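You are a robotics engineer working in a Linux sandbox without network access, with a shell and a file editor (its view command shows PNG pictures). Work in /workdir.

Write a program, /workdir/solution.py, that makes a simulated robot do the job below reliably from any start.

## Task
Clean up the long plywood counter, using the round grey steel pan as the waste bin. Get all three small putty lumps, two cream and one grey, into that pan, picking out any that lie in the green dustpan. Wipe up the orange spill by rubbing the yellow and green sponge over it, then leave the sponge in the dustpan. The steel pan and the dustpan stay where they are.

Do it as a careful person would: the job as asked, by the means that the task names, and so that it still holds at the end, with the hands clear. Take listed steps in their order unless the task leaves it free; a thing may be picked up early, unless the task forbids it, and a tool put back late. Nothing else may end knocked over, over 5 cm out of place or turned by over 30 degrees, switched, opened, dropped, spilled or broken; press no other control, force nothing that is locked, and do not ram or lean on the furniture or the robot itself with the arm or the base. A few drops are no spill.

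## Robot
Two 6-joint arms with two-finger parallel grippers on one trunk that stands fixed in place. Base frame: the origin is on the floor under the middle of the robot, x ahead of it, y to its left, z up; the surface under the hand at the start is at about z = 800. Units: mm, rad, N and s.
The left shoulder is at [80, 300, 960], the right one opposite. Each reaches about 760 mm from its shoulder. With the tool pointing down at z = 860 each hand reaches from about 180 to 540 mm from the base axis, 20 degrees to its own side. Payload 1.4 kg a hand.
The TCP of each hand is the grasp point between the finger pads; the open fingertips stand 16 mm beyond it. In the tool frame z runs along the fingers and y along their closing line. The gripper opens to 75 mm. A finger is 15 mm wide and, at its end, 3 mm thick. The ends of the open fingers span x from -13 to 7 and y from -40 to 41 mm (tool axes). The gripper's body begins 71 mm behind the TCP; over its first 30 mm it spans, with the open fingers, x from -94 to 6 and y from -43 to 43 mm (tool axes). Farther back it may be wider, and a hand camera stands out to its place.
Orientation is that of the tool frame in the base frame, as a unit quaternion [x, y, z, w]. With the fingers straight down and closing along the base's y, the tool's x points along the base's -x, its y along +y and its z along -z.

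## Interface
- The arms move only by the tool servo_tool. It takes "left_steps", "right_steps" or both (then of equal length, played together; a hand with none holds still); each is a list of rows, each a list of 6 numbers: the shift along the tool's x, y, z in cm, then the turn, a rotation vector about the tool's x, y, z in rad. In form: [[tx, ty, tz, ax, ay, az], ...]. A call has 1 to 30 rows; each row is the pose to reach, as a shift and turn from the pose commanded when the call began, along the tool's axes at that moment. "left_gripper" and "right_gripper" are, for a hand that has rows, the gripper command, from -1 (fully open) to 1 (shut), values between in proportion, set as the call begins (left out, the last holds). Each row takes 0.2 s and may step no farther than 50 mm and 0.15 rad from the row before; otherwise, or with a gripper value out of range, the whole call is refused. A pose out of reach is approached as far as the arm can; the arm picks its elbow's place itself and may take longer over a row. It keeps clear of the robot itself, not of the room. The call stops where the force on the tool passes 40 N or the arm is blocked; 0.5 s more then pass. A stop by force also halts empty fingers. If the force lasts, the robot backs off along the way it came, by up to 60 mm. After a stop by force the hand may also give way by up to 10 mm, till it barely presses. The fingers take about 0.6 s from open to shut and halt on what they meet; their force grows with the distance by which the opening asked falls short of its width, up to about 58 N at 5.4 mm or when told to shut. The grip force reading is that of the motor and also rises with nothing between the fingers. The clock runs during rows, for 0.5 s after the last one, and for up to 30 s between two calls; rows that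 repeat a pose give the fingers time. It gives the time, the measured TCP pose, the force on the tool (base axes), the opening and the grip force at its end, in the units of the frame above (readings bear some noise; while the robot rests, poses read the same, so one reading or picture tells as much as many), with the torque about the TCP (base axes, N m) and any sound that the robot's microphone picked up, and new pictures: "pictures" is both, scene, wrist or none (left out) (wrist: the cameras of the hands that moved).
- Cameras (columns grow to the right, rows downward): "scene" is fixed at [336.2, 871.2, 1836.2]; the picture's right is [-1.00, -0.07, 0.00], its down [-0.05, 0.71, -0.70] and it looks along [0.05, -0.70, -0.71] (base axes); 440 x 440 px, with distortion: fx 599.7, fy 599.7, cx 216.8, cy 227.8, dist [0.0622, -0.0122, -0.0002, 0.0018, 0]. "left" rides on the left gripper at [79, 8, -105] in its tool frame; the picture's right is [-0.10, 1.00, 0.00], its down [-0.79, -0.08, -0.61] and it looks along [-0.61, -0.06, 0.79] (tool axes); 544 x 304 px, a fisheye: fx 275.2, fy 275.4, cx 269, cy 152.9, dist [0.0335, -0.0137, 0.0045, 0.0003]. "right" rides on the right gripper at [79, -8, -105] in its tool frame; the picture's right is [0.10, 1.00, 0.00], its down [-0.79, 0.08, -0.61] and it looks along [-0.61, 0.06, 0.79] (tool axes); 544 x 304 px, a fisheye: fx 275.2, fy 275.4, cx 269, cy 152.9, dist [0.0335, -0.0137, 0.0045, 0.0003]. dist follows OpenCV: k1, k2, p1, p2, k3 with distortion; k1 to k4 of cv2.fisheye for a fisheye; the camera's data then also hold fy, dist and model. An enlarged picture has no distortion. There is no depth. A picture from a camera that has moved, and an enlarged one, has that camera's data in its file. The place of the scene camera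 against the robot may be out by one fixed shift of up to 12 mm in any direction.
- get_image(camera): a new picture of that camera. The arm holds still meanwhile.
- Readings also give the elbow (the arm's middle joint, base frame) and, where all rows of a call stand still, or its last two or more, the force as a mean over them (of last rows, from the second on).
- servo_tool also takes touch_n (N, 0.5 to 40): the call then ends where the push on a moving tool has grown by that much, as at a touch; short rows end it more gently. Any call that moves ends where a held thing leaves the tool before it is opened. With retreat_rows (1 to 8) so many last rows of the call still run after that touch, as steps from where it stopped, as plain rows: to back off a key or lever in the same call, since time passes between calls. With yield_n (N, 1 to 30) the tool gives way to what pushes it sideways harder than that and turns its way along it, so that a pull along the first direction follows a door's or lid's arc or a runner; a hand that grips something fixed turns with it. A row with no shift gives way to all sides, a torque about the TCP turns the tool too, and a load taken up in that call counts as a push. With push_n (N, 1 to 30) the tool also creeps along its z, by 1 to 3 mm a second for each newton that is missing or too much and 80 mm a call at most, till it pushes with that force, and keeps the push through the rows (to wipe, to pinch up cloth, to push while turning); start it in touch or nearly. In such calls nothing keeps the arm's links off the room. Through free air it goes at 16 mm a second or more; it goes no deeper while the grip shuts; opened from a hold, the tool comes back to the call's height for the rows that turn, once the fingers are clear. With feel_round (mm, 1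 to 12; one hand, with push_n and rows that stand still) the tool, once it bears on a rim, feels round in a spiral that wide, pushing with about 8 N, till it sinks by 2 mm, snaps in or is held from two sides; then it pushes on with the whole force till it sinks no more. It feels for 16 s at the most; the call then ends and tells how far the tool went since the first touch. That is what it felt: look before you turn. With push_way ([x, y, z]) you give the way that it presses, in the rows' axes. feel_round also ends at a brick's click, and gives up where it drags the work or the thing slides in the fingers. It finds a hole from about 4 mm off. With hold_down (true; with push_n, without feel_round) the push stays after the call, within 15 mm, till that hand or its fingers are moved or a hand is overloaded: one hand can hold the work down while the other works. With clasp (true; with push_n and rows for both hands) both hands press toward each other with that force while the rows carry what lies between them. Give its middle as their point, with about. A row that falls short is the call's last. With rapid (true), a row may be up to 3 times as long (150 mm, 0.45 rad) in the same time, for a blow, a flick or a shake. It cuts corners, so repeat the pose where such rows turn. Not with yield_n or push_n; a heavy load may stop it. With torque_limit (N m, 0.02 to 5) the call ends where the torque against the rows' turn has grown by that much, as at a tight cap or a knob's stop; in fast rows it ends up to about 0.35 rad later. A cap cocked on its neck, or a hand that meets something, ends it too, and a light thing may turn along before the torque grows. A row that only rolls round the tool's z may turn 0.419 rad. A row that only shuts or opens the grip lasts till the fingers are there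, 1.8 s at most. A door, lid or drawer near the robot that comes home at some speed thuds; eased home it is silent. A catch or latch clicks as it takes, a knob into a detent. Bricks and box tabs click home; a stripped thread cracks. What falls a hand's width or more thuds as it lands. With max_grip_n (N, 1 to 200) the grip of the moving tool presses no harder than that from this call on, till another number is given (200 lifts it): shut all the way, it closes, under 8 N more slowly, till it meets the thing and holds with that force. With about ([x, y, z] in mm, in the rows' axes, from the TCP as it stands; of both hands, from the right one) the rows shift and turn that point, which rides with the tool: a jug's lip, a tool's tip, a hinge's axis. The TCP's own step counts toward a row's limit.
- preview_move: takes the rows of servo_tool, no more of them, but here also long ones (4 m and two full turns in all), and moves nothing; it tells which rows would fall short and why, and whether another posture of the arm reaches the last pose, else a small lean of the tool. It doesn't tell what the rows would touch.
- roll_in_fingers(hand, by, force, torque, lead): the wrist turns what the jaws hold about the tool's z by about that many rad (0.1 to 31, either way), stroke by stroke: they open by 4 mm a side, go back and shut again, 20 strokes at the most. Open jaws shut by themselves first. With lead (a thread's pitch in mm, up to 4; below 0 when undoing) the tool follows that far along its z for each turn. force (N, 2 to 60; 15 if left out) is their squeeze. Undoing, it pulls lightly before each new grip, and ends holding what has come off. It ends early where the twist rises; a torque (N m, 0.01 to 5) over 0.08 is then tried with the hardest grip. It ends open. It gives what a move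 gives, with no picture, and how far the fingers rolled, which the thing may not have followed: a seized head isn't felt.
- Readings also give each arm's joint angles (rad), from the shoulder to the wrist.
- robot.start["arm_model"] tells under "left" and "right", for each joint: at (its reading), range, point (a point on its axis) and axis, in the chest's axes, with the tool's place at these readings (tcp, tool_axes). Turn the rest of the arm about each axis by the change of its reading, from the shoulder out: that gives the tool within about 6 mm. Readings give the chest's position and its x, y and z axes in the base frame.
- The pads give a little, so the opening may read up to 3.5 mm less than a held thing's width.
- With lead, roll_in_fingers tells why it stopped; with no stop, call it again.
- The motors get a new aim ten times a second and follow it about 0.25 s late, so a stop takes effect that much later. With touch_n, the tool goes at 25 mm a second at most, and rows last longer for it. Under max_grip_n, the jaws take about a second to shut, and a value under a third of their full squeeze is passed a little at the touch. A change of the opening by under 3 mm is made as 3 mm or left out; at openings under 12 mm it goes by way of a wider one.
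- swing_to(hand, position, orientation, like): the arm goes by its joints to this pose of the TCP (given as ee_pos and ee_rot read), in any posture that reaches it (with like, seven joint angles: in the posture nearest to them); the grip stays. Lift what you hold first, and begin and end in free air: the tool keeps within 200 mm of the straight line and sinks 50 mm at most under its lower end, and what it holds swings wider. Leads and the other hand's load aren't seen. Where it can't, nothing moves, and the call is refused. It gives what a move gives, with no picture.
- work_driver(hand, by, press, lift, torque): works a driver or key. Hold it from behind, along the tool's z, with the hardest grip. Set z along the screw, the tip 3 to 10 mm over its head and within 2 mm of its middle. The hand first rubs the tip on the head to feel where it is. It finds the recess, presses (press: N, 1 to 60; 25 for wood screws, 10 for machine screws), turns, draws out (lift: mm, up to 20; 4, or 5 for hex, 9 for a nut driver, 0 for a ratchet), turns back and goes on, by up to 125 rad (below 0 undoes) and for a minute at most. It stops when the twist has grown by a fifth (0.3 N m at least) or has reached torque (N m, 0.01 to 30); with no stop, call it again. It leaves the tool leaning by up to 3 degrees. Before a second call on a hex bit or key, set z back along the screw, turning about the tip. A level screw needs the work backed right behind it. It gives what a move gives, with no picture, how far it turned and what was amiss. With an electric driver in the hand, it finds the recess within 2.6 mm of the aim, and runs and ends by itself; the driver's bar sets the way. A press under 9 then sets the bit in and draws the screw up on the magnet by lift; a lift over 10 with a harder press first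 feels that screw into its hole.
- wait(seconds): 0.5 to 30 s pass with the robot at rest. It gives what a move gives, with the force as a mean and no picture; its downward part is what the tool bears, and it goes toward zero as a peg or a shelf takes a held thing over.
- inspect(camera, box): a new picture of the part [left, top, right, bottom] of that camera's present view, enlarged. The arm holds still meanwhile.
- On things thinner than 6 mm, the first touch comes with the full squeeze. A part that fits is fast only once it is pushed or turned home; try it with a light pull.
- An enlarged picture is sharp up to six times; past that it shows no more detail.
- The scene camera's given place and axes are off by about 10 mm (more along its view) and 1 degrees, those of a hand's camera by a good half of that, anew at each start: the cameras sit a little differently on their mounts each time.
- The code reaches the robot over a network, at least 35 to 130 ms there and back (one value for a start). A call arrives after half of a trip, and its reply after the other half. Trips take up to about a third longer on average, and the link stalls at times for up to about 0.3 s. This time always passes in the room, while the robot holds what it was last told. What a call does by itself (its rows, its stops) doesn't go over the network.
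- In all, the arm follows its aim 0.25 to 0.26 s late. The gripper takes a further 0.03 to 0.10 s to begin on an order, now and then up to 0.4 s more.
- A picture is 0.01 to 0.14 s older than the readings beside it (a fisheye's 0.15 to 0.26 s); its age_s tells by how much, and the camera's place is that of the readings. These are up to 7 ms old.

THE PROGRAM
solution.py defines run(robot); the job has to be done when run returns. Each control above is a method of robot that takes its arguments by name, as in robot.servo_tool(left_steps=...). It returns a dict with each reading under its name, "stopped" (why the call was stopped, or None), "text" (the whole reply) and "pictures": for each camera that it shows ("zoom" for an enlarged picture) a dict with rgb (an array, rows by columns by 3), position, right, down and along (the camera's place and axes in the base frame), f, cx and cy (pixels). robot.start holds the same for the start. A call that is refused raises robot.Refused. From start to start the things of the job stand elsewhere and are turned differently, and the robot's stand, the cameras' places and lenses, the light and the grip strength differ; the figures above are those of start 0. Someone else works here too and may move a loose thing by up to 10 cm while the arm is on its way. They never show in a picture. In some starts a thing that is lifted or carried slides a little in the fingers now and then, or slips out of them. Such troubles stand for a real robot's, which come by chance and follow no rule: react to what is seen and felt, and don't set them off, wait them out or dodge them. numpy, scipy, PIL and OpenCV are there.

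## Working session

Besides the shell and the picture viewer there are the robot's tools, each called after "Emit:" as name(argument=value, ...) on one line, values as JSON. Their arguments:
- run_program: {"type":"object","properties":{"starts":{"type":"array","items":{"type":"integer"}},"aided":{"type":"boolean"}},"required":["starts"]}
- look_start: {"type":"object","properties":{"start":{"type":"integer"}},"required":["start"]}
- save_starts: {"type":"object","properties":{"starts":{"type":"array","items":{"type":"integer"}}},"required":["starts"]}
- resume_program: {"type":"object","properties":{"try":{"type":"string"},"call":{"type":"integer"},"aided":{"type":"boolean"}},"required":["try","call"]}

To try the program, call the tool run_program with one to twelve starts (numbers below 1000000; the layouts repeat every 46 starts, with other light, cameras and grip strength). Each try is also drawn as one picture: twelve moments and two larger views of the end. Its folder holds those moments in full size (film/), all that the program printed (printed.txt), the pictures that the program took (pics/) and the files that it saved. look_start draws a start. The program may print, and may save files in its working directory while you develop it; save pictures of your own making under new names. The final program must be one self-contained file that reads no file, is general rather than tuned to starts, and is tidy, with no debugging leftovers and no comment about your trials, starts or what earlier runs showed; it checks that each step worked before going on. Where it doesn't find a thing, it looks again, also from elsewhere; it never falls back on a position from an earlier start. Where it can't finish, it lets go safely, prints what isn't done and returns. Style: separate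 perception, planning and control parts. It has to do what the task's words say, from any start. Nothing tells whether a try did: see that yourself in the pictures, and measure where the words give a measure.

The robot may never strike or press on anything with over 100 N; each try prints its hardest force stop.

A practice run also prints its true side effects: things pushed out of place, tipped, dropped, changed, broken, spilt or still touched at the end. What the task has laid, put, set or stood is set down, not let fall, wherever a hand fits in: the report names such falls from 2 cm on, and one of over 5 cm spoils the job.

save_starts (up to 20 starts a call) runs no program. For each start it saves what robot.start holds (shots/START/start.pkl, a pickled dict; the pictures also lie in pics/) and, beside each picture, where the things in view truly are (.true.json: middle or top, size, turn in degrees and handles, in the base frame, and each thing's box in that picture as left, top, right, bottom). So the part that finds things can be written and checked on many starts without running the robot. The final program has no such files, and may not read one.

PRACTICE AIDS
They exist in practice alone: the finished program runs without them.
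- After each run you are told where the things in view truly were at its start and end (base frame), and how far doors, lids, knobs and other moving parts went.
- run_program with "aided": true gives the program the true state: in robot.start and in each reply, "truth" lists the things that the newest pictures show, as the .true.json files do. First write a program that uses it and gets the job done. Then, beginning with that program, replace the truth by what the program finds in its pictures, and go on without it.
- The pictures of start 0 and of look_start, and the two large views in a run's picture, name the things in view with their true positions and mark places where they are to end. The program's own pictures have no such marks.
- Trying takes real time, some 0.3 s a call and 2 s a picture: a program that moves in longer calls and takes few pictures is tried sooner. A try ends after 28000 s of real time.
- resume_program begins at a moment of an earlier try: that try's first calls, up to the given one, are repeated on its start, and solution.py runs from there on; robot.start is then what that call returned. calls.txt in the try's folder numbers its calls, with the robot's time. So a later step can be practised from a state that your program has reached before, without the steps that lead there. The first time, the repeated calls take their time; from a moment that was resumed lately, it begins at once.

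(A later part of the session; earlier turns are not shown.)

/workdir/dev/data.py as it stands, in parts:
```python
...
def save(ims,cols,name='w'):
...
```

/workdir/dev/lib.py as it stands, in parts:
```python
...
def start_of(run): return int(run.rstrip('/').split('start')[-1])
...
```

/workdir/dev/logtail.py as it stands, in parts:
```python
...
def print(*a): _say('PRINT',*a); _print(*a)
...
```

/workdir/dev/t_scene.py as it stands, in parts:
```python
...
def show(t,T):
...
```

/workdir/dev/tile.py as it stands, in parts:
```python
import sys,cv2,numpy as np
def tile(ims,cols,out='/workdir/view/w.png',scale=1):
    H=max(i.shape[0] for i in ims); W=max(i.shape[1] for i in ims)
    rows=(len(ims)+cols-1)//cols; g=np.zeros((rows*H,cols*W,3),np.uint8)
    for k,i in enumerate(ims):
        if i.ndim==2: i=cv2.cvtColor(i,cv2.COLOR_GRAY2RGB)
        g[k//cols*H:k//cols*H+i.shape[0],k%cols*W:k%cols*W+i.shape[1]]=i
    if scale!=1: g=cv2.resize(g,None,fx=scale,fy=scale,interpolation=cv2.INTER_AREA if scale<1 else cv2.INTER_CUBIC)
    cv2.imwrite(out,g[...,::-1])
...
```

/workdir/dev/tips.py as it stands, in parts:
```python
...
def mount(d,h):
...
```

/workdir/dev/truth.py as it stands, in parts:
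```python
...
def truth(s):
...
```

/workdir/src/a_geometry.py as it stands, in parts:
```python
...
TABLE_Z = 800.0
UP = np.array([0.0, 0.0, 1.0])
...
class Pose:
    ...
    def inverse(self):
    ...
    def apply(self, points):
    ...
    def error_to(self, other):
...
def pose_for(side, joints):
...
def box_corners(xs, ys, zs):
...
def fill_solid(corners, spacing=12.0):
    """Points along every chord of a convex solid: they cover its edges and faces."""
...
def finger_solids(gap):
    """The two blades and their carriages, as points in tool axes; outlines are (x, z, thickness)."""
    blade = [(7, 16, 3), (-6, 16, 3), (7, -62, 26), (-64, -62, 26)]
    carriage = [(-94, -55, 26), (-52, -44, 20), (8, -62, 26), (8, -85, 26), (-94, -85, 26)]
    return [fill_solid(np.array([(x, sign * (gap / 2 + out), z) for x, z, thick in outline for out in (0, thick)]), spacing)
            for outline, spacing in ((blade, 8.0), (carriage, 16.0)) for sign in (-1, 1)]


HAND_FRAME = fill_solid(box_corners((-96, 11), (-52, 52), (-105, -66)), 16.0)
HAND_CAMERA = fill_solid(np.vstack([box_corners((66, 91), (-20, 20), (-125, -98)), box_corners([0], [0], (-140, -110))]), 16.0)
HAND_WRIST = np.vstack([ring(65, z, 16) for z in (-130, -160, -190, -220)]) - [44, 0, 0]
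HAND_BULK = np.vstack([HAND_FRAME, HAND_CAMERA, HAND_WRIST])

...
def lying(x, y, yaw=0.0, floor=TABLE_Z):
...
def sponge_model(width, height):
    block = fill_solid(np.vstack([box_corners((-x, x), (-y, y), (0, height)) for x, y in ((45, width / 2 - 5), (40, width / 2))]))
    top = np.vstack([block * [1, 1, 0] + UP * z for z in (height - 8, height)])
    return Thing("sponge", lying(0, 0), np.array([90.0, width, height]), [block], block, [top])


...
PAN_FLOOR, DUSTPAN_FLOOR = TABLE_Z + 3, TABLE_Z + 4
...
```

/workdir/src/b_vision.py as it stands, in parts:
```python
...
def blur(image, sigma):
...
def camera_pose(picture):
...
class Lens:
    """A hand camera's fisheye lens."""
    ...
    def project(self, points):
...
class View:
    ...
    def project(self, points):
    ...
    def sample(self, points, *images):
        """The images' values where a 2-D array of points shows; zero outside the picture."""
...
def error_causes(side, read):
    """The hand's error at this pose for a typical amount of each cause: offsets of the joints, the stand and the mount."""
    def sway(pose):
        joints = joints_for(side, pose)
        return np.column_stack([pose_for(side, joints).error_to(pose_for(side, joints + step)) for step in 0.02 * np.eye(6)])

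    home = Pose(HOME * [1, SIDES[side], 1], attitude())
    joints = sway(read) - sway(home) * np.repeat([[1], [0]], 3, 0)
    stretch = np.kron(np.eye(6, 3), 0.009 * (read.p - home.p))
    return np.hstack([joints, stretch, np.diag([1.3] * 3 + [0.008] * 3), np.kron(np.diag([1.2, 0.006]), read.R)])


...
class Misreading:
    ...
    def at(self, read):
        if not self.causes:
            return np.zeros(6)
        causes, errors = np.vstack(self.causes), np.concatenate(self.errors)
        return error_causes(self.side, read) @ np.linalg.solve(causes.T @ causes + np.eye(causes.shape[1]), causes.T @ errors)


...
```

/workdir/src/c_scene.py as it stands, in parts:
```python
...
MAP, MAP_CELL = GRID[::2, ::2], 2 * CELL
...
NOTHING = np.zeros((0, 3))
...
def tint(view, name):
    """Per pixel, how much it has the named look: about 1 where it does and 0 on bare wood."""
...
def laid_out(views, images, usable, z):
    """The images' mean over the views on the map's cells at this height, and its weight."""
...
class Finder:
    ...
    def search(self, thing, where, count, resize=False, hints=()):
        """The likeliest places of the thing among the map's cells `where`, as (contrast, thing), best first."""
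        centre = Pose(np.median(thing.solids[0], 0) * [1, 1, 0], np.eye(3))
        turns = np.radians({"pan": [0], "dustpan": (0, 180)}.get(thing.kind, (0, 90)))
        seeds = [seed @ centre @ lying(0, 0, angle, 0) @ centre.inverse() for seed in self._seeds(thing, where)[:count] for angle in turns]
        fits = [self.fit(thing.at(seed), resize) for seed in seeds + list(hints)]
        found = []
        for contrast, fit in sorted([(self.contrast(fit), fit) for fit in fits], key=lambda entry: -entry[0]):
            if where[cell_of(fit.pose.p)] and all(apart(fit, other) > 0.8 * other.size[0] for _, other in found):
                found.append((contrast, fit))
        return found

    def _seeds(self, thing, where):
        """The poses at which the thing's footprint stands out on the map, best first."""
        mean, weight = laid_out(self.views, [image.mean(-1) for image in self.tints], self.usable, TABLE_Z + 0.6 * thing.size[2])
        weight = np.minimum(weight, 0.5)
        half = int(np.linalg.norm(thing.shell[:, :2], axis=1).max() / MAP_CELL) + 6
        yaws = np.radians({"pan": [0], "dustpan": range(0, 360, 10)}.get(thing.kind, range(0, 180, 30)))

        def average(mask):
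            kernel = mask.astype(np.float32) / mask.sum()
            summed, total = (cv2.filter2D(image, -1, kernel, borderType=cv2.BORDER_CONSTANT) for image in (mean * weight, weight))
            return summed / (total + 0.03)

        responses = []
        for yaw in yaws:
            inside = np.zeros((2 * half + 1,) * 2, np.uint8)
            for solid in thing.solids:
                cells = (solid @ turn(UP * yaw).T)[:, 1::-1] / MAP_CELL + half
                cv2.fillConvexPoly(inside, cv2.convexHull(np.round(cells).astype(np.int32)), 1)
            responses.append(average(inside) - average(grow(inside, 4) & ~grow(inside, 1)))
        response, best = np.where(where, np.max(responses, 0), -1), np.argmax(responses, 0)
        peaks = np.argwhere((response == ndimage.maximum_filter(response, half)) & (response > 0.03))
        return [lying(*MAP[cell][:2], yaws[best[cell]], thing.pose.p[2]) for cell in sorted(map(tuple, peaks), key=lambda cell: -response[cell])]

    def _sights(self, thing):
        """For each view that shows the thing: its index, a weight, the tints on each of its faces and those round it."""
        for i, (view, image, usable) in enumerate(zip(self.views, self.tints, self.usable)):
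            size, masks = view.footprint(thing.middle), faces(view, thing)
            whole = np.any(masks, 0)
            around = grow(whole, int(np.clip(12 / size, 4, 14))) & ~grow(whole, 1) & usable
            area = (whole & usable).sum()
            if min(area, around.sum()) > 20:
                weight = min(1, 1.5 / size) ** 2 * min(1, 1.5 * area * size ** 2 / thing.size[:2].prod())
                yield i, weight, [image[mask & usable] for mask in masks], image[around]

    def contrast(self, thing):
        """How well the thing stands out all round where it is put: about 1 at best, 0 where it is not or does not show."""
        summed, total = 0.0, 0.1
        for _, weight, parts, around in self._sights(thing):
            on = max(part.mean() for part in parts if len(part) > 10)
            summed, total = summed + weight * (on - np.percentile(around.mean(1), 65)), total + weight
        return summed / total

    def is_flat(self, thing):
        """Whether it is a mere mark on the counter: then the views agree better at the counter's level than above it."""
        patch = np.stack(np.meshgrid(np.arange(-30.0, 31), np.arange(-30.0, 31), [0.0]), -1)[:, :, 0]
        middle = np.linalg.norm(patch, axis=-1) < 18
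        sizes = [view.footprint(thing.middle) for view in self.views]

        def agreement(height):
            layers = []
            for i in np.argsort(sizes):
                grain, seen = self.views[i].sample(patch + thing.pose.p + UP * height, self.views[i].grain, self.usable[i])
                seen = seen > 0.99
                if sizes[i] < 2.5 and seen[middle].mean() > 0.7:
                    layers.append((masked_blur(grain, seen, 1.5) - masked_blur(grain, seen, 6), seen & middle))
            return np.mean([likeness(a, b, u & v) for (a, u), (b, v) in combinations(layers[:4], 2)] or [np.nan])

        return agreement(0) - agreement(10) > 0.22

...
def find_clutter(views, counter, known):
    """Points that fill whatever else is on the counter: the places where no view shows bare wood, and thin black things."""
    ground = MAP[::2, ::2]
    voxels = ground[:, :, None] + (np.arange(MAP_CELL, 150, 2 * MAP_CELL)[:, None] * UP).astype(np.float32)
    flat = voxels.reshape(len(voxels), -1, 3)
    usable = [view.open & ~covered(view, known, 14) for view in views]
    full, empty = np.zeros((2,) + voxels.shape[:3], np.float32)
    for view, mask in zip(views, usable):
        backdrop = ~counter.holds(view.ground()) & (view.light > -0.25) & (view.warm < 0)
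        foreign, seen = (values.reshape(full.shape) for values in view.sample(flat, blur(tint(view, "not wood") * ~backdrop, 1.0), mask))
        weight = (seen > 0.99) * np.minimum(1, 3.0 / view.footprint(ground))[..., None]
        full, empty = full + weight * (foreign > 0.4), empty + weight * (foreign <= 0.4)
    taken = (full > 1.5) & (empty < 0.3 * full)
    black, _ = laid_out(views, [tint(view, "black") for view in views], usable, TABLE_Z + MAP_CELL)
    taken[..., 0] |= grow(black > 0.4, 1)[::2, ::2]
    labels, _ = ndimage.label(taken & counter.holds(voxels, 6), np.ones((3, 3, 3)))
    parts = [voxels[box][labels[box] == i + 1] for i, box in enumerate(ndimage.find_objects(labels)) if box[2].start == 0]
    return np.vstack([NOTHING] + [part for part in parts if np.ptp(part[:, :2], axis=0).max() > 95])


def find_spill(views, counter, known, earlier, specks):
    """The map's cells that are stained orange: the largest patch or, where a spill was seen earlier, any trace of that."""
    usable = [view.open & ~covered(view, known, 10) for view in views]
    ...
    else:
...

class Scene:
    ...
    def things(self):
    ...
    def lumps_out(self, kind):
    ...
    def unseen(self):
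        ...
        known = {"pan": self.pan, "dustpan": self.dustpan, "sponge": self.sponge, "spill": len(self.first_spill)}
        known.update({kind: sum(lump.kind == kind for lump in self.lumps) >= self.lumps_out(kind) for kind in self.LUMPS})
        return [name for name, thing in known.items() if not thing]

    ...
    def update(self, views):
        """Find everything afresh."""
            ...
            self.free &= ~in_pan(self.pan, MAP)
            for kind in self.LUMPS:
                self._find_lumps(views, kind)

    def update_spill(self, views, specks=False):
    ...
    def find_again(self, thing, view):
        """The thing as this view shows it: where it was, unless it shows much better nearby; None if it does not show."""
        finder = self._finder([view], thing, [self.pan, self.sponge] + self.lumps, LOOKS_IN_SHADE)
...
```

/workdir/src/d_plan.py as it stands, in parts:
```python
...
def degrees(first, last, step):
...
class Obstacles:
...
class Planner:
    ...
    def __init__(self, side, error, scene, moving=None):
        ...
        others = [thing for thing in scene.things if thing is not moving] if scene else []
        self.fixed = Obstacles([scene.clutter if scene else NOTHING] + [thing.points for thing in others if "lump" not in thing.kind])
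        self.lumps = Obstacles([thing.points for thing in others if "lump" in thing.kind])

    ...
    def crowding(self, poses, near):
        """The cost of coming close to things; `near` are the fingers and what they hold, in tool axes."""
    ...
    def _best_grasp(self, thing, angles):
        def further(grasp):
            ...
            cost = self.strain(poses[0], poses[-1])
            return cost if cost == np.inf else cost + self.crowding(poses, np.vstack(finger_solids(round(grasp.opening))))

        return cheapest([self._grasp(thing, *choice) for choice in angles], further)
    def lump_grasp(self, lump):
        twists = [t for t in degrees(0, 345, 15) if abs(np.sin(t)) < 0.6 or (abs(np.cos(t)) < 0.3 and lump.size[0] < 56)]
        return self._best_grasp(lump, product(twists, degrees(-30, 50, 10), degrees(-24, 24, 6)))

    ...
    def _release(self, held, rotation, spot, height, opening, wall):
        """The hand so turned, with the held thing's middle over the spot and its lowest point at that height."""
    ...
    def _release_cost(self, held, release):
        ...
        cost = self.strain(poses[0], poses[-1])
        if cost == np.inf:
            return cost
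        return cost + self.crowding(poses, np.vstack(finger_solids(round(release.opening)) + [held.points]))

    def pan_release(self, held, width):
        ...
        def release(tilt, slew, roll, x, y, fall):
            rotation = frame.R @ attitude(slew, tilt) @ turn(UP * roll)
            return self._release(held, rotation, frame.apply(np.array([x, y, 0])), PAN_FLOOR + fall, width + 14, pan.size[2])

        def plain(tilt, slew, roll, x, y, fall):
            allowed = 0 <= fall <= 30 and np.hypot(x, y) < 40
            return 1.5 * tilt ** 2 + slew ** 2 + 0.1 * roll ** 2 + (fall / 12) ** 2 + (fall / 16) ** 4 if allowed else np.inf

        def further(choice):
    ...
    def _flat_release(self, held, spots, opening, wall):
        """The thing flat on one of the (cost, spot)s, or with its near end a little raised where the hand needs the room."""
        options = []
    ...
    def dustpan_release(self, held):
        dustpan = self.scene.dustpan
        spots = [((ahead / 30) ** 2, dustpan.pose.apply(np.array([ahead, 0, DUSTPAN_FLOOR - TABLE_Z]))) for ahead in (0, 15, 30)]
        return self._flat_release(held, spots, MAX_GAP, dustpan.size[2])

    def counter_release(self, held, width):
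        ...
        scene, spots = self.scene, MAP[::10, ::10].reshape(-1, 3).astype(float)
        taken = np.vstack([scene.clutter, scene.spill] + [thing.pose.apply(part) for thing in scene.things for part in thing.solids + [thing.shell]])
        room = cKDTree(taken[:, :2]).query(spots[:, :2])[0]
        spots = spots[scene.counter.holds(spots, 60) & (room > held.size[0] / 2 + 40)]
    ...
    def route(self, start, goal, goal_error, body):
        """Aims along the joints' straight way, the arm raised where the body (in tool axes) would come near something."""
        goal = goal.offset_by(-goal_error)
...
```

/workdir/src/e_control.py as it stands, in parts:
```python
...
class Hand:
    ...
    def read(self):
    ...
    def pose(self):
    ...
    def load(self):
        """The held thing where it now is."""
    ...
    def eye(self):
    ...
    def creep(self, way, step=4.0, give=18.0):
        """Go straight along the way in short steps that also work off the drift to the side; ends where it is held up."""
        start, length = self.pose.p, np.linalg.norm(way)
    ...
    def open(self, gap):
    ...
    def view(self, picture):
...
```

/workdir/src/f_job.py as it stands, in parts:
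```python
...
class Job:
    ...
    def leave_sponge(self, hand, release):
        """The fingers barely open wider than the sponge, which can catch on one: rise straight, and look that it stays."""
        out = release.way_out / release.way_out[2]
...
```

```bash
cd /workdir; python3 - <<'EOF'
def edit(p,*pairs):
    s=open(p).read()
    for a,b in pairs:
        assert s.count(a)==1,(p,a,s.count(a))
        s=s.replace(a,b)
    open(p,'w').write(s)
edit('src/a_geometry.py',
('''    return [fill_solid(np.array([(x, sign * (gap / 2 + out), z) for x, z, thick in outline for out in (0, thick)]), spacing)
            for outline, spacing in ((blade, 8.0), (carriage, 16.0)) for sign in (-1, 1)]
''','''
    def corners(profile, sign):
        return np.array([(x, sign * (gap / 2 + out), z) for x, z, thick in profile for out in (0, thick)])

    return [fill_solid(corners(profile, sign), spacing)
            for profile, spacing in ((blade, 8.0), (carriage, 16.0)) for sign in (-1, 1)]
'''),
('as points in tool axes; outlines are (x, z, thickness)','as points in tool axes; profiles are (x, z, thickness)'),
('''HAND_CAMERA = fill_solid(np.vstack([box_corners((66, 91), (-20, 20), (-125, -98)), box_corners([0], [0], (-140, -110))]), 16.0)
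''','''HAND_CAMERA = fill_solid(np.vstack([box_corners((66, 91), (-20, 20), (-125, -98)),
                                    box_corners([0], [0], (-140, -110))]), 16.0)
'''),
('''    block = fill_solid(np.vstack([box_corners((-x, x), (-y, y), (0, height)) for x, y in ((45, width / 2 - 5), (40, width / 2))]))
''','''    bevelled = ((45, width / 2 - 5), (40, width / 2))
    block = fill_solid(np.vstack([box_corners((-x, x), (-y, y), (0, height)) for x, y in bevelled]))
'''))
edit('src/b_vision.py',
('''"""The hand's error at this pose for a typical amount of each cause: offsets of the joints, the stand and the mount."""''',
 '''"""The hand's error at this pose for a typical amount of each cause: offsets of joints, stand and mount."""'''),
('''        return np.column_stack([pose_for(side, joints).error_to(pose_for(side, joints + step)) for step in 0.02 * np.eye(6)])
''','''        return np.column_stack([pose_for(side, joints).error_to(pose_for(side, joints + step))
                                for step in 0.02 * np.eye(6)])
'''),
('''        return error_causes(self.side, read) @ np.linalg.solve(causes.T @ causes + np.eye(causes.shape[1]), causes.T @ errors)
''','''        amounts = np.linalg.solve(causes.T @ causes + np.eye(causes.shape[1]), causes.T @ errors)
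        return error_causes(self.side, read) @ amounts
'''))
edit('src/c_scene.py',
('''        seeds = [seed @ centre @ lying(0, 0, angle, 0) @ centre.inverse() for seed in self._seeds(thing, where)[:count] for angle in turns]
''','''        seeds = [seed @ centre @ lying(0, 0, angle, 0) @ centre.inverse()
                 for seed in self._seeds(thing, where)[:count] for angle in turns]
'''),
('''        mean, weight = laid_out(self.views, [image.mean(-1) for image in self.tints], self.usable, TABLE_Z + 0.6 * thing.size[2])
''','''        images = [image.mean(-1) for image in self.tints]
        mean, weight = laid_out(self.views, images, self.usable, TABLE_Z + 0.6 * thing.size[2])
'''),
('''            summed, total = (cv2.filter2D(image, -1, kernel, borderType=cv2.BORDER_CONSTANT) for image in (mean * weight, weight))
''','''            summed, total = (cv2.filter2D(image, -1, kernel, borderType=cv2.BORDER_CONSTANT)
                             for image in (mean * weight, weight))
'''),
('''        return [lying(*MAP[cell][:2], yaws[best[cell]], thing.pose.p[2]) for cell in sorted(map(tuple, peaks), key=lambda cell: -response[cell])]
''','''        return [lying(*MAP[cell][:2], yaws[best[cell]], thing.pose.p[2])
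                for cell in sorted(map(tuple, peaks), key=lambda cell: -response[cell])]
'''),
('''"""For each view that shows the thing: its index, a weight, the tints on each of its faces and those round it."""''',
 '''"""For each view that shows the thing: its index, a weight, the tints on each face and those round it."""'''),
('''"""How well the thing stands out all round where it is put: about 1 at best, 0 where it is not or does not show."""''',
 '''"""How well the thing stands out all round where it is put: about 1 at best, 0 where it does not show."""'''),
('''"""Whether it is a mere mark on the counter: then the views agree better at the counter's level than above it."""''',
 '''"""Whether it is a mere mark on the counter: then the views agree better at that level than above it."""'''),
('''                grain, seen = self.views[i].sample(patch + thing.pose.p + UP * height, self.views[i].grain, self.usable[i])
''','''                view = self.views[i]
                grain, seen = view.sample(patch + thing.pose.p + UP * height, view.grain, self.usable[i])
'''),
('''"""Points that fill whatever else is on the counter: the places where no view shows bare wood, and thin black things."""''',
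 '''"""Points that fill whatever else is on the counter: where no view shows bare wood, and thin black things."""'''),
('''        foreign, seen = (values.reshape(full.shape) for values in view.sample(flat, blur(tint(view, "not wood") * ~backdrop, 1.0), mask))
''','''        image = blur(tint(view, "not wood") * ~backdrop, 1.0)
        foreign, seen = (values.reshape(full.shape) for values in view.sample(flat, image, mask))
'''),
('''    parts = [voxels[box][labels[box] == i + 1] for i, box in enumerate(ndimage.find_objects(labels)) if box[2].start == 0]
''','''    parts = [voxels[box][labels[box] == i + 1]
             for i, box in enumerate(ndimage.find_objects(labels)) if box[2].start == 0]
'''),
('''"""The map's cells that are stained orange: the largest patch or, where a spill was seen earlier, any trace of that."""''',
 '''"""The map's cells that are stained orange: the largest patch or, once the spill is known, any trace of it."""'''),
('''        known.update({kind: sum(lump.kind == kind for lump in self.lumps) >= self.lumps_out(kind) for kind in self.LUMPS})
''','''        for kind in self.LUMPS:
            known[kind] = sum(lump.kind == kind for lump in self.lumps) >= self.lumps_out(kind)
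'''),
('''"""The thing as this view shows it: where it was, unless it shows much better nearby; None if it does not show."""''',
 '''"""The thing as this view shows it, or None: where it was, unless it shows much better nearby."""'''))
edit('src/d_plan.py',
('''        self.fixed = Obstacles([scene.clutter if scene else NOTHING] + [thing.points for thing in others if "lump" not in thing.kind])
''','''        clutter = scene.clutter if scene else NOTHING
        self.fixed = Obstacles([clutter] + [thing.points for thing in others if "lump" not in thing.kind])
'''),
('''            return cost if cost == np.inf else cost + self.crowding(poses, np.vstack(finger_solids(round(grasp.opening))))
''','''            if cost == np.inf:
                return cost
            return cost + self.crowding(poses, np.vstack(finger_solids(round(grasp.opening))))
'''),
('''        twists = [t for t in degrees(0, 345, 15) if abs(np.sin(t)) < 0.6 or (abs(np.cos(t)) < 0.3 and lump.size[0] < 56)]
''','''        fits_lengthwise = lump.size[0] < 56
        twists = [t for t in degrees(0, 345, 15) if abs(np.sin(t)) < 0.6 or (abs(np.cos(t)) < 0.3 and fits_lengthwise)]
'''),
('''            return self._release(held, rotation, frame.apply(np.array([x, y, 0])), PAN_FLOOR + fall, width + 14, pan.size[2])
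''','''            spot = frame.apply(np.array([x, y, 0]))
            return self._release(held, rotation, spot, PAN_FLOOR + fall, width + 14, pan.size[2])
'''),
('''            allowed = 0 <= fall <= 30 and np.hypot(x, y) < 40
            return 1.5 * tilt ** 2 + slew ** 2 + 0.1 * roll ** 2 + (fall / 12) ** 2 + (fall / 16) ** 4 if allowed else np.inf
''','''            if not (0 <= fall <= 30 and np.hypot(x, y) < 40):
                return np.inf
            return 1.5 * tilt ** 2 + slew ** 2 + 0.1 * roll ** 2 + (fall / 12) ** 2 + (fall / 16) ** 4
'''),
('''"""The thing flat on one of the (cost, spot)s, or with its near end a little raised where the hand needs the room."""''',
 '''"""The thing flat on one of the (cost, spot)s, or with its near end a little raised if the hand needs room."""'''),
('''        spots = [((ahead / 30) ** 2, dustpan.pose.apply(np.array([ahead, 0, DUSTPAN_FLOOR - TABLE_Z]))) for ahead in (0, 15, 30)]
''','''        spots = [((ahead / 30) ** 2, dustpan.pose.apply(np.array([ahead, 0, DUSTPAN_FLOOR - TABLE_Z])))
                 for ahead in (0, 15, 30)]
'''),
('''        taken = np.vstack([scene.clutter, scene.spill] + [thing.pose.apply(part) for thing in scene.things for part in thing.solids + [thing.shell]])
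''','''        things = [thing.pose.apply(part) for thing in scene.things for part in thing.solids + [thing.shell]]
        taken = np.vstack([scene.clutter, scene.spill] + things)
'''),
('''"""Aims along the joints' straight way, the arm raised where the body (in tool axes) would come near something."""''',
 '''"""Aims along the joints' straight way, the arm raised where the body (in tool axes) would come near things."""'''))
edit('src/e_control.py',
('''"""Go straight along the way in short steps that also work off the drift to the side; ends where it is held up."""''',
 '''"""Go straight along the way in short steps that also work off drift to the side; ends where it is held up."""'''))
edit('src/f_job.py',
('''"""The fingers barely open wider than the sponge, which can catch on one: rise straight, and look that it stays."""''',
 '''"""The fingers barely open wider than the sponge, which can catch on one: rise straight, see that it stays."""'''))
EOF
dev/build.sh final; awk 'length>120{print FILENAME":"FNR":"$0}' src/*.py; cat dev/inject.py
```

```text
1664 solution.py
# dev only: wrong beliefs (as if a thing had been moved) and simulated slips
_J=[]; _RNG=[]; _SLIPS=[0]; _MOVED=set()
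_init=Job.__init__
def _i(s,robot):
    _init(s,robot); _J.append(s); _RNG.append(np.random.default_rng(int(abs(robot.start['pictures']['left']['rgb'].astype(int).sum()))))
Job.__init__=_i
def _shift(j,t,p):
    g=_RNG[0]; key=(t.kind,round(t.size[0]/20))
    if key in _MOVED or g.random()>p: return
    _MOVED.add(key)
    for _ in range(200):
        q=t.pose.p+heading(g.uniform(0,6.3))*g.uniform(30,100)
        m=t.at(lying(q[0],q[1],t.yaw+g.normal(0,.6)*(t.kind not in('pan','dustpan')),t.pose.p[2]))
        rest=np.vstack([j.scene.clutter]+[o.points for o in j.scene.things if o is not t and o not in j.scene.binned])
        if j.scene.counter.holds(q,35) and q[0]<710 and cKDTree(rest[:,:2]).query(m.points[:,:2])[0].min()>10 and (t.kind=='dustpan' or in_dustpan(j.scene.dustpan,q)==in_dustpan(j.scene.dustpan,t.pose.p)):
            _say('INJECT move',_th(t),'believed',_th(m)); t.pose=m.pose; return
_pick,_put=Job.pick,Job.put
def _p1(s,hand,thing,plan): _shift(s,thing,P_MOVE); return _pick(s,hand,thing,plan)
def _p2(s,hand,thing,plan): _shift(s,thing,P_MOVE/2); return _put(s,hand,thing,plan)
Job.pick,Job.put=_p1,_p2
def _instead(s,name,k):
    if name!='servo_tool' or _SLIPS[0]>=3: return
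    for h in _J[0].hands:
        key=h.side+'_steps'
        if key in k and h.held and len(k[key])>4 and h.load.points[:,2].min()>TABLE_Z+15 and _RNG[0].random()<P_SLIP:
            _SLIPS[0]+=1; n=int(_RNG[0].integers(1,len(k[key])))
            r=s.r.servo_tool(**{key:k[key][:n]})
            s.r.servo_tool(**{key:[[0]*6]*2,h.side+'_gripper':-1.0})
            r=s.r.servo_tool(**{key:[[0]*6],h.side+'_gripper':1.0}); r['stopped']='the held thing left the tool'
            _say('INJECT slip',h.held.kind,r[h.side+'_ee_pos']); return r
```

```bash
cd /workdir; cp solution.py dev/final_candidate.txt; md5sum solution.py; grep -nE "open\(|pickle|print\(|import " solution.py; python3 -c "
import random; random.seed(); L=random.sample(range(46),21); print([l+46*random.randrange(25,20000) for l in L], L)"
```

```text
226ba71af7c05112a447f3fbfd4ff793  solution.py
5:from contextlib import suppress
6:from dataclasses import dataclass, field, replace
7:from functools import lru_cache
8:from itertools import combinations, product, starmap
10:import cv2
11:import numpy as np
12:from scipy import ndimage
13:from scipy.optimize import least_squares
14:from scipy.spatial import cKDTree
15:from scipy.spatial.transform import Rotation
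408:    def footprint(self, points):
416:        size = self.footprint(GRID)
623:        mask |= grow(outline(view, thing.pose, thing.solids), int(margin / view.footprint(thing.middle)) + 1)
642:        weight = (seen > 0.99) * np.minimum(1, (1.5 / view.footprint(points)) ** 2)
696:            size, masks = view.footprint(thing.middle), faces(view, thing)
716:        sizes = [view.footprint(thing.middle) for view in self.views]
736:                scale = self.usable[i] * np.float32(weight * view.footprint(thing.middle) ** 2 / thing.size[:2].prod())
765:        weight = (seen > 0.99) * np.minimum(1, 3.0 / view.footprint(ground))[..., None]
1334:    def open(self, gap):
1483:                hand.open(grasp.opening)
1499:            hand.open(release.opening)
1509:        hand.open(release.opening)
1576:                    hand.open(hand.gap + 30)
1639:            print("Setback:", trouble)
1664:    print("Not done: " + "; ".join(undone) if undone else "Done.")
[302634, 858423, 99558, 439809, 372192, 453571, 257377, 403022, 630403, 53933, 191817, 232106, 131769, 28930, 833854, 379324, 373082, 242814, 290709, 298488, 252659] [0, 17, 14, 3, 6, 11, 7, 16, 19, 21, 43, 36, 25, 42, 12, 8, 22, 26, 35, 40, 27]
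```

Emit:
run_program(starts=[302634,858423,99558,439809,372192,453571,257377], aided=false)

```text
start 302634: the program ran to its end; ended at 599 s after 311 calls; force stops 0; side effects: none; picture: runs/037_start302634/film.png
truly, at the start (base frame, mm): putty lump middle [550.0, -270.0, 818.0], turned -90.0 degrees; drip pan middle [617.0, 20.0, 825.0], turned 158.0 degrees; putty lump middle [484.0, 295.0, 810.0], turned 60.0 degrees; putty lump middle [394.0, 182.0, 807.0], turned -145.0 degrees; sponge middle [397.0, -42.0, 816.0]; dustpan middle [512.0, -270.0, 832.0], turned 0.0 degrees; disc sander switch middle [476.0, 530.0, 871.0], slid to -0.0 (shut 0.0, open 12.0); disc sander middle [473.0, 536.0, 856.0], turned -58.0 degrees; masonry bit middle [770.0, 199.0, 805.0], turned -82.0 degrees
truly, at the end (base frame, mm): putty lump middle [635.0, 33.0, 822.0], turned -138.0 degrees; drip pan middle [617.0, 20.0, 825.0], turned 158.0 degrees; putty lump middle [648.0, -1.0, 817.0], turned -63.0 degrees; putty lump middle [603.0, 6.0, 811.0], turned 169.0 degrees; sponge middle [574.0, -267.0, 820.0]; dustpan middle [518.0, -270.0, 832.0], turned 0.0 degrees; disc sander switch middle [476.0, 530.0, 871.0], slid to -0.0 (shut 0.0, open 12.0); disc sander middle [473.0, 536.0, 856.0], turned -58.0 degrees; socket box plug middle [230.0, -717.0, 1220.0], turned -180.0 degrees
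truly, parts that move: disc sander switch slides from 0 (shut) to 12 (open) mm: -0 at the start, -0 to -0 on the way, -0 at the end
Done.

start 858423: the program ran to its end; ended at 571 s after 297 calls; force stops 0; side effects: none; picture: runs/037_start858423/film.png
truly, at the start (base frame, mm): putty lump middle [500.0, -270.0, 818.0], turned -90.0 degrees; drip pan middle [572.0, 8.0, 825.0], turned -157.0 degrees; putty lump middle [457.0, 224.0, 810.0], turned -56.0 degrees; putty lump middle [361.0, 182.0, 807.0], turned 149.0 degrees; sponge middle [386.0, -77.0, 816.0]; dustpan middle [462.0, -270.0, 832.0], turned 0.0 degrees; disc sander switch middle [426.0, 530.0, 871.0], slid to -0.0 (shut 0.0, open 12.0); disc sander middle [423.0, 536.0, 856.0], turned -58.0 degrees; masonry bit middle [720.0, 199.0, 805.0], turned -82.0 degrees
truly, at the end (base frame, mm): putty lump middle [585.0, 8.0, 818.0], turned 33.0 degrees; drip pan middle [572.0, 8.0, 825.0], turned -157.0 degrees; putty lump middle [539.0, 19.0, 814.0], turned -101.0 degrees; putty lump middle [577.0, -30.0, 811.0], turned -112.0 degrees; sponge middle [501.0, -271.0, 820.0]; dustpan middle [462.0, -270.0, 832.0], turned 0.0 degrees; disc sander switch middle [426.0, 530.0, 871.0], slid to -0.0 (shut 0.0, open 12.0); disc sander middle [423.0, 536.0, 856.0], turned -58.0 degrees
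truly, parts that move: disc sander switch slides from 0 (shut) to 12 (open) mm: -0 at the start, -0 to -0 on the way, -0 at the end
Done.

start 99558: the program ran to its end; ended at 608 s after 297 calls; force stops 0; side effects: none; picture: runs/037_start99558/film.png
truly, at the start (base frame, mm): putty lump middle [500.0, -220.0, 818.0], turned -90.0 degrees; drip pan middle [567.0, 6.0, 825.0], turned 99.0 degrees; putty lump middle [580.0, 286.0, 810.0], turned 13.0 degrees; putty lump middle [409.0, 305.0, 807.0], turned 7.0 degrees; sponge middle [350.0, -22.0, 816.0]; dustpan middle [462.0, -220.0, 832.0], turned 0.0 degrees; disc sander switch middle [426.0, 580.0, 871.0], slid to -0.0 (shut 0.0, open 12.0); disc sander middle [423.0, 586.0, 856.0], turned -58.0 degrees; masonry bit middle [720.0, 249.0, 805.0], turned -82.0 degrees
truly, at the end (base frame, mm): putty lump middle [585.0, 24.0, 818.0], turned 2.0 degrees; drip pan middle [569.0, 7.0, 825.0], turned 98.0 degrees; putty lump middle [541.0, -14.0, 814.0], turned -8.0 degrees; putty lump middle [575.0, -3.0, 811.0], turned -26.0 degrees; sponge middle [517.0, -223.0, 820.0]; dustpan middle [462.0, -220.0, 832.0], turned 0.0 degrees; disc sander switch middle [426.0, 580.0, 871.0], slid to -0.0 (shut 0.0, open 12.0); disc sander middle [423.0, 586.0, 856.0], turned -58.0 degrees
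truly, parts that move: disc sander switch slides from 0 (shut) to 12 (open) mm: -0 at the start, -0 to -0 on the way, -0 at the end
Done.

start 439809: the program ran to its end; ended at 674 s after 337 calls; force stops 0; side effects: none; picture: runs/037_start439809/film.png
truly, at the start (base frame, mm): putty lump middle [500.0, -320.0, 818.0], turned -90.0 degrees; drip pan middle [592.0, -34.0, 825.0], turned -44.0 degrees; putty lump middle [437.0, 159.0, 810.0], turned 83.0 degrees; putty lump middle [341.0, 97.0, 807.0], turned -44.0 degrees; sponge middle [416.0, -110.0, 816.0]; dustpan middle [462.0, -320.0, 832.0], turned 0.0 degrees; disc sander switch middle [426.0, 480.0, 871.0], slid to -0.0 (shut 0.0, open 12.0); disc sander middle [423.0, 486.0, 856.0], turned -58.0 degrees; masonry bit middle [720.0, 149.0, 805.0], turned -82.0 degrees; socket box plug middle [180.0, -767.0, 1220.0], turned -180.0 degrees
truly, at the end (base frame, mm): putty lump middle [598.0, -36.0, 825.0], turned 42.0 degrees; drip pan middle [593.0, -34.0, 825.0], turned -44.0 degrees; putty lump middle [630.0, -31.0, 814.0], turned 135.0 degrees; putty lump middle [570.0, -30.0, 811.0], turned 69.0 degrees; sponge middle [500.0, -320.0, 820.0]; dustpan middle [462.0, -320.0, 832.0], turned 0.0 degrees; disc sander switch middle [426.0, 480.0, 871.0], slid to -0.0 (shut 0.0, open 12.0); disc sander middle [423.0, 486.0, 856.0], turned -58.0 degrees; chalk line reel middle [373.0, 745.0, 813.0], turned -80.0 degrees
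truly, parts that move: disc sander switch slides from 0 (shut) to 12 (open) mm: -0 at the start, -0 to -0 on the way, -0 at the end
Setback: there is no way to take the grey lump
Done.

start 372192: the program ran to its end; ended at 567 s after 278 calls; force stops 0; side effects: none; picture: runs/037_start372192/film.png
truly, at the start (base frame, mm): putty lump middle [500.0, -320.0, 818.0], turned -90.0 degrees; drip pan middle [580.0, -52.0, 825.0], turned -174.0 degrees; putty lump middle [473.0, 213.0, 810.0], turned 131.0 degrees; putty lump middle [431.0, 282.0, 807.0], turned -40.0 degrees; sponge middle [388.0, -115.0, 816.0]; dustpan middle [462.0, -320.0, 832.0], turned 0.0 degrees; disc sander switch middle [426.0, 480.0, 871.0], slid to -0.0 (shut 0.0, open 12.0); disc sander middle [423.0, 486.0, 856.0], turned -58.0 degrees; masonry bit middle [720.0, 149.0, 805.0], turned -82.0 degrees
truly, at the end (base frame, mm): putty lump middle [598.0, -39.0, 820.0], turned 177.0 degrees; drip pan middle [580.0, -52.0, 825.0], turned -174.0 degrees; putty lump middle [558.0, -55.0, 814.0], turned 144.0 degrees; putty lump middle [604.0, -77.0, 811.0], turned 1.0 degrees; sponge middle [498.0, -317.0, 820.0]; dustpan middle [462.0, -320.0, 832.0], turned 0.0 degrees; disc sander switch middle [426.0, 480.0, 871.0], slid to -0.0 (shut 0.0, open 12.0); disc sander middle [423.0, 486.0, 856.0], turned -58.0 degrees; chalk line reel middle [373.0, 745.0, 813.0], turned -80.0 degrees
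truly, parts that move: disc sander switch slides from 0 (shut) to 12 (open) mm: -0 at the start, -0 to -0 on the way, -0 at the end
Done.

start 453571: the program ran to its end; ended at 597 s after 293 calls; force stops 0; side effects: none; picture: runs/037_start453571/film.png
truly, at the start (base frame, mm): putty lump middle [550.0, -320.0, 818.0], turned -90.0 degrees; drip pan middle [615.0, 30.0, 825.0], turned -1.0 degrees; putty lump middle [507.0, 137.0, 810.0], turned -99.0 degrees; putty lump middle [551.0, 212.0, 807.0], turned 81.0 degrees; sponge middle [428.0, -85.0, 816.0]; dustpan middle [512.0, -320.0, 832.0], turned 0.0 degrees; disc sander switch middle [476.0, 480.0, 871.0], slid to -0.0 (shut 0.0, open 12.0); disc sander middle [473.0, 486.0, 856.0], turned -58.0 degrees; masonry bit middle [770.0, 149.0, 805.0], turned -82.0 degrees
truly, at the end (base frame, mm): putty lump middle [636.0, 48.0, 818.0], turned -2.0 degrees; drip pan middle [617.0, 31.0, 825.0], turned -1.0 degrees; putty lump middle [601.0, 20.0, 814.0], turned 110.0 degrees; putty lump middle [625.0, 17.0, 811.0], turned 104.0 degrees; sponge middle [563.0, -318.0, 820.0]; dustpan middle [513.0, -320.0, 832.0], turned 0.0 degrees; disc sander switch middle [476.0, 480.0, 871.0], slid to -0.0 (shut 0.0, open 12.0); disc sander middle [473.0, 486.0, 856.0], turned -58.0 degrees; chalk line reel middle [423.0, 745.0, 813.0], turned -80.0 degrees
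truly, parts that move: disc sander switch slides from 0 (shut) to 12 (open) mm: -0 at the start, -0 to -0 on the way, -0 at the end
Done.

start 257377: the program ran to its end; ended at 577 s after 298 calls; force stops 0; side effects: none; picture: runs/037_start257377/film.png
truly, at the start (base frame, mm): putty lump middle [500.0, -320.0, 818.0], turned -90.0 degrees; drip pan middle [566.0, -30.0, 825.0], turned 23.0 degrees; putty lump middle [450.0, 240.0, 810.0], turned -106.0 degrees; putty lump middle [348.0, 187.0, 807.0], turned 56.0 degrees; sponge middle [368.0, -109.0, 816.0]; dustpan middle [462.0, -320.0, 832.0], turned 0.0 degrees; disc sander switch middle [426.0, 480.0, 871.0], slid to -0.0 (shut 0.0, open 12.0); disc sander middle [423.0, 486.0, 856.0], turned -58.0 degrees; masonry bit middle [720.0, 149.0, 805.0], turned -82.0 degrees
truly, at the end (base frame, mm): putty lump middle [566.0, -26.0, 825.0], turned 16.0 degrees; drip pan middle [566.0, -30.0, 825.0], turned 23.0 degrees; putty lump middle [557.0, -66.0, 814.0], turned 149.0 degrees; sponge middle [503.0, -321.0, 820.0]; dustpan middle [462.0, -320.0, 832.0], turned 0.0 degrees; disc sander switch middle [426.0, 480.0, 871.0], slid to -0.0 (shut 0.0, open 12.0); disc sander middle [423.0, 486.0, 856.0], turned -58.0 degrees; chalk line reel middle [373.0, 745.0, 813.0], turned -80.0 degrees
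truly, parts that move: disc sander switch slides from 0 (shut) to 12 (open) mm: -0 at the start, -0 to -0 on the way, -0 at the end
Done.
```

```bash
cd /workdir; ls runs/037_start257377 runs/037_start257377/film; ls runs/037_start257377/pics | grep png | tail -14; cat runs/037_start257377/pics/$(ls runs/037_start257377/pics | grep json | tail -1); tail -5 runs/037_start257377/calls.txt | cut -c1-200
```

```text
runs/037_start257377:
calls.txt
film
film.png
pics
printed.txt
solution.py

runs/037_start257377/film:
00_0s.png
01_23s.png
02_43s.png
03_64s.png
04_119s.png
05_162s.png
06_191s.png
07_243s.png
08_308s.png
09_411s.png
10_487s.png
11_577s.png
280_right.png
295_right.png
300_left.png
304_left.png
307_left.png
310_left.png
313_left.png
316_left.png
321_right.png
324_right.png
327_right.png
330_right.png
333_right.png
337_right.png
{"position": [197.1, -127.2, 1104.3], "right": [-0.041, 0.999, -0.0123], "down": [0.8233, 0.0407, 0.5662], "along": [0.5662, 0.0131, -0.8241], "f": 275.2, "cx": 269.0, "cy": 152.9, "fy": 275.4, "dist": [0.0335, -0.0137, 0.0045, 0.0003], "model": "fisheye", "age_s": 0.156}294 567.7 s get_image
295 572.2 s servo_tool
296 573.3 s wait
297 573.3 s get_image
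298 577.2 s servo_tool
```

View /workdir/runs/037_start257377/film.png

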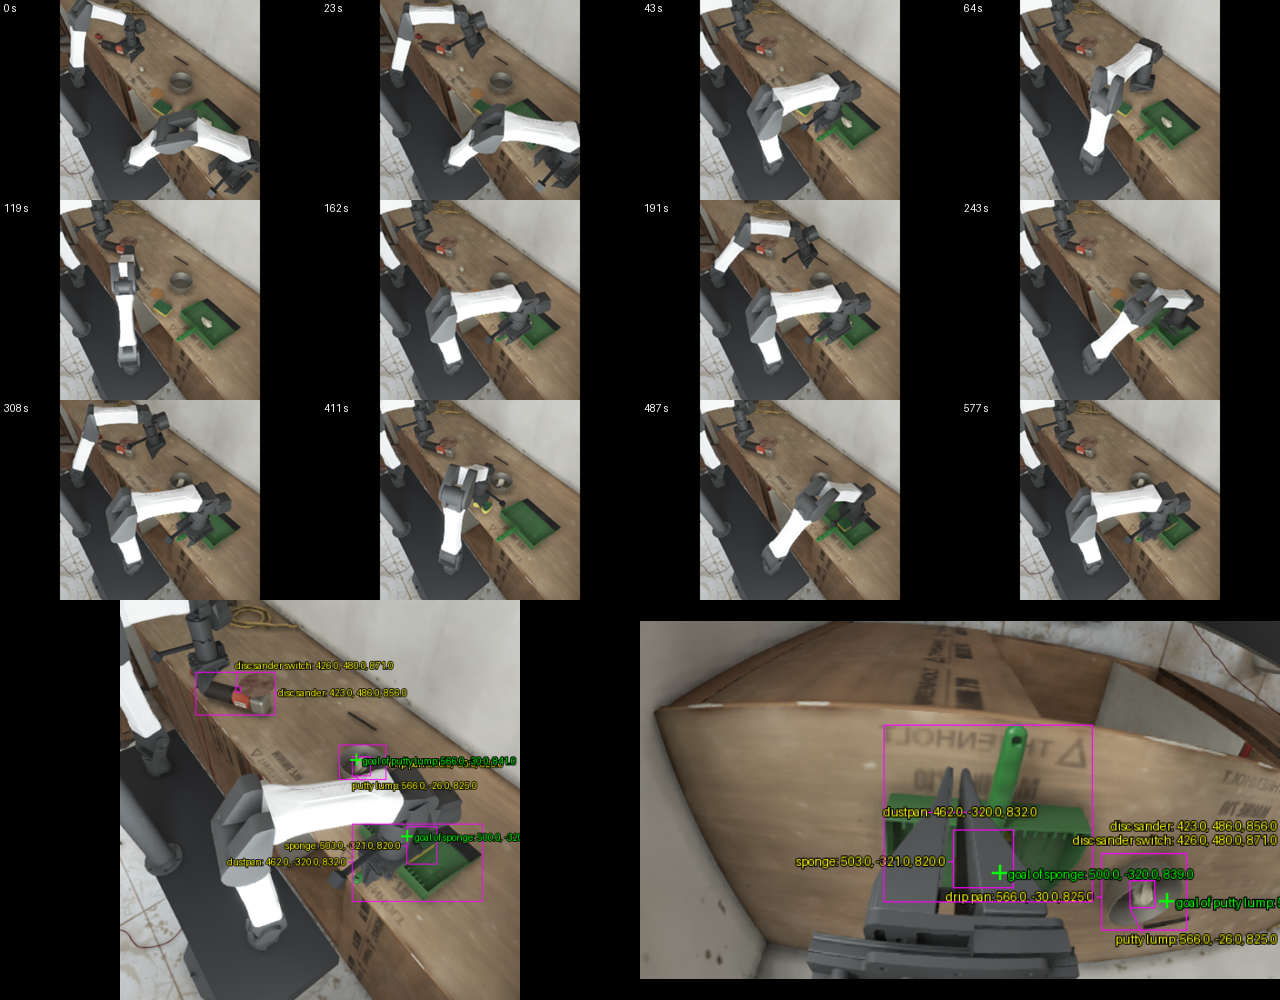

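```bash
cd /workdir/dev; cat > finalview.py <<'EOF'
from lib import *
import json,os
from PIL import Image
def pics(run):
    out=[]
    for f in sorted(glob.glob(run+'/pics/*_left.json')+glob.glob(run+'/pics/*_right.json')):
        d=json.load(open(f)); d['rgb']=np.array(Image.open(f[:-4]+'png').convert('RGB')); d['name']=os.path.basename(f); out.append(d)
    return out
LENS={}
def crop(P,c,half,n=1,steep=1):
    res=[]
    for p in P:
        key=(p['f'],p['cx']); lens=LENS.get(key) or LENS.setdefault(key,Lens(p)); cam=camera_pose(p)
        g=np.stack(np.meshgrid(np.linspace(half,-half,170),np.linspace(half,-half,170),[0],indexing='ij'),-1)[:,:,0]+c
        px=lens.project(cam.inverse().apply(g)).astype(np.float32)
        ok=(px[...,0]>0)&(px[...,0]<543)&(px[...,1]>0)&(px[...,1]<303)&~((px[...,1]>135)&(abs(px[...,0]-272)<(px[...,1]-110)*.9))
        v=cam.p-c; s=ok[35:-35,35:-35].mean()**4*(v[2]/np.linalg.norm(v))**(2*steep)/np.linalg.norm(v)
        res.append((s,cv2.remap(p['rgb'],px,None,cv2.INTER_CUBIC)))
    return [im for s,im in sorted(res,key=lambda r:-r[0])[:n]]
rows=[]
for run in sys.argv[1:]:
    P=pics(run); T=truth(start_of(run)%46)
    pan=np.r_[T['drip pan']['centre'][:2],815]; dp=np.array(T['dustpan']['centre'][:2]); spill=np.r_[dp+[-72,330],800]
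    ims=crop(P[-12:],pan,85,2,2)+crop(P[-12:],np.r_[dp+[50,0],815],150)+crop(P[2:16],spill,90)+crop(P[-12:],spill,90,2)
    cv2.putText(ims[0],str(start_of(run)),(2,12),0,.45,(255,255,0),1); rows.append(np.hstack(ims))
Image.fromarray(np.vstack(rows)).save('/workdir/view/w.png')
EOF
python3 finalview.py ../runs/037_*
```

```text
(no output)
```

View /workdir/view/w.png

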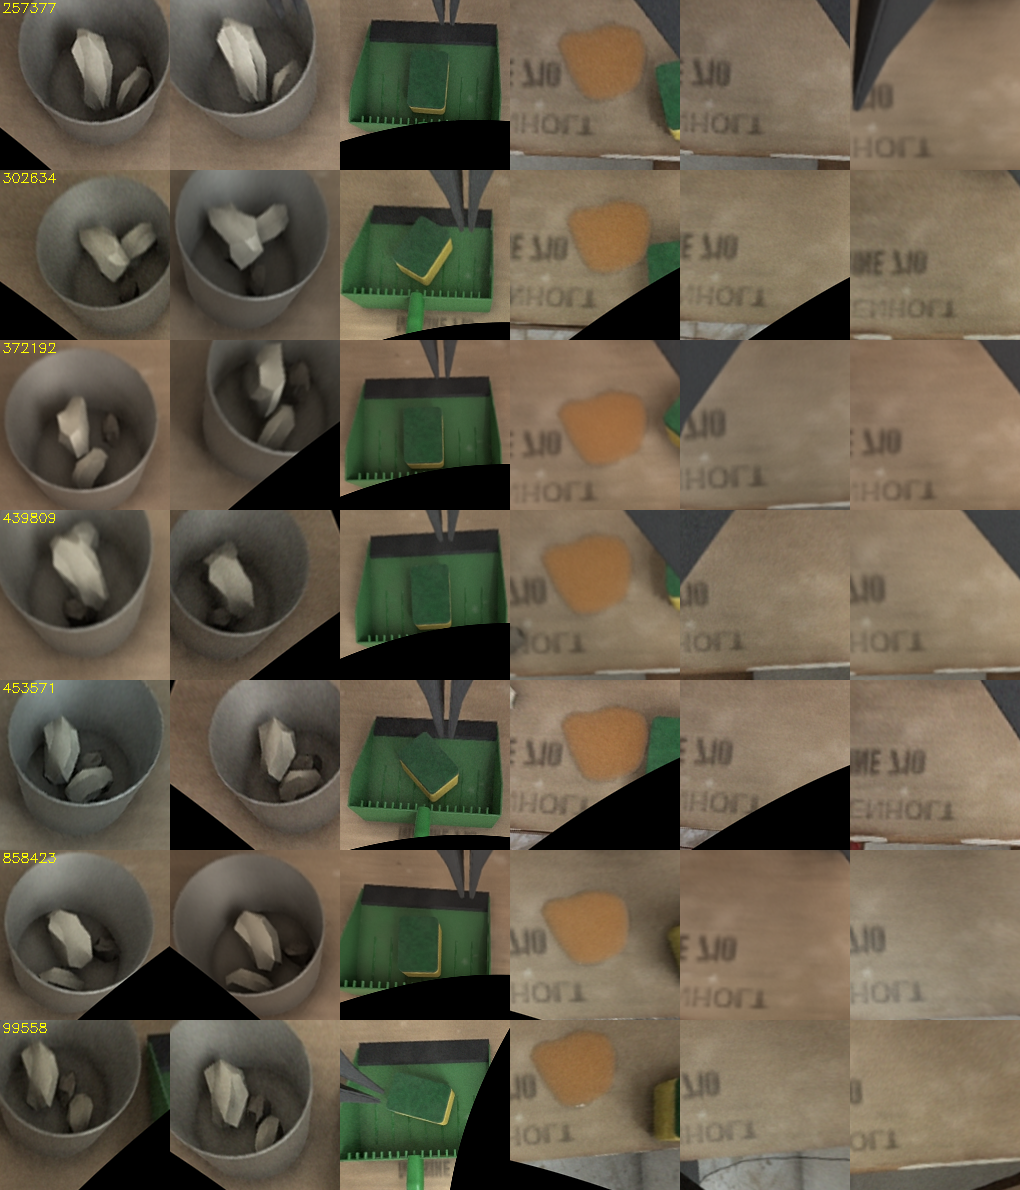

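```bash
cd /workdir/dev; cat > panseq.py <<'EOF'
import sys; a=sys.argv[1]; sys.argv=sys.argv[:1]
src=open('finalview.py').read(); exec(src[:src.index('rows=[]')])
P=pics(a); T=truth(start_of(a)%46); pan=np.r_[T['drip pan']['centre'][:2],812]; ims=[]
for p in P[14:]:
    cam=camera_pose(p); v=cam.p-pan; px=Lens(p).project(cam.inverse().apply(pan))
    if v[2]/np.linalg.norm(v)>.7 and 0<px[0]<544 and 0<px[1]<304:
        im=crop([p],pan,75)[0]; im=np.clip(im*1.5,0,255).astype(np.uint8); cv2.putText(im,p['name'][:-5],(2,12),0,.45,(255,255,0),1); ims.append(im)
while len(ims)%7: ims.append(ims[0]*0)
Image.fromarray(np.vstack([np.hstack(ims[i:i+7]) for i in range(0,len(ims),7)])).save('/workdir/view/w.png')
EOF
python3 panseq.py ../runs/037_start257377
```

```text
(no output)
```

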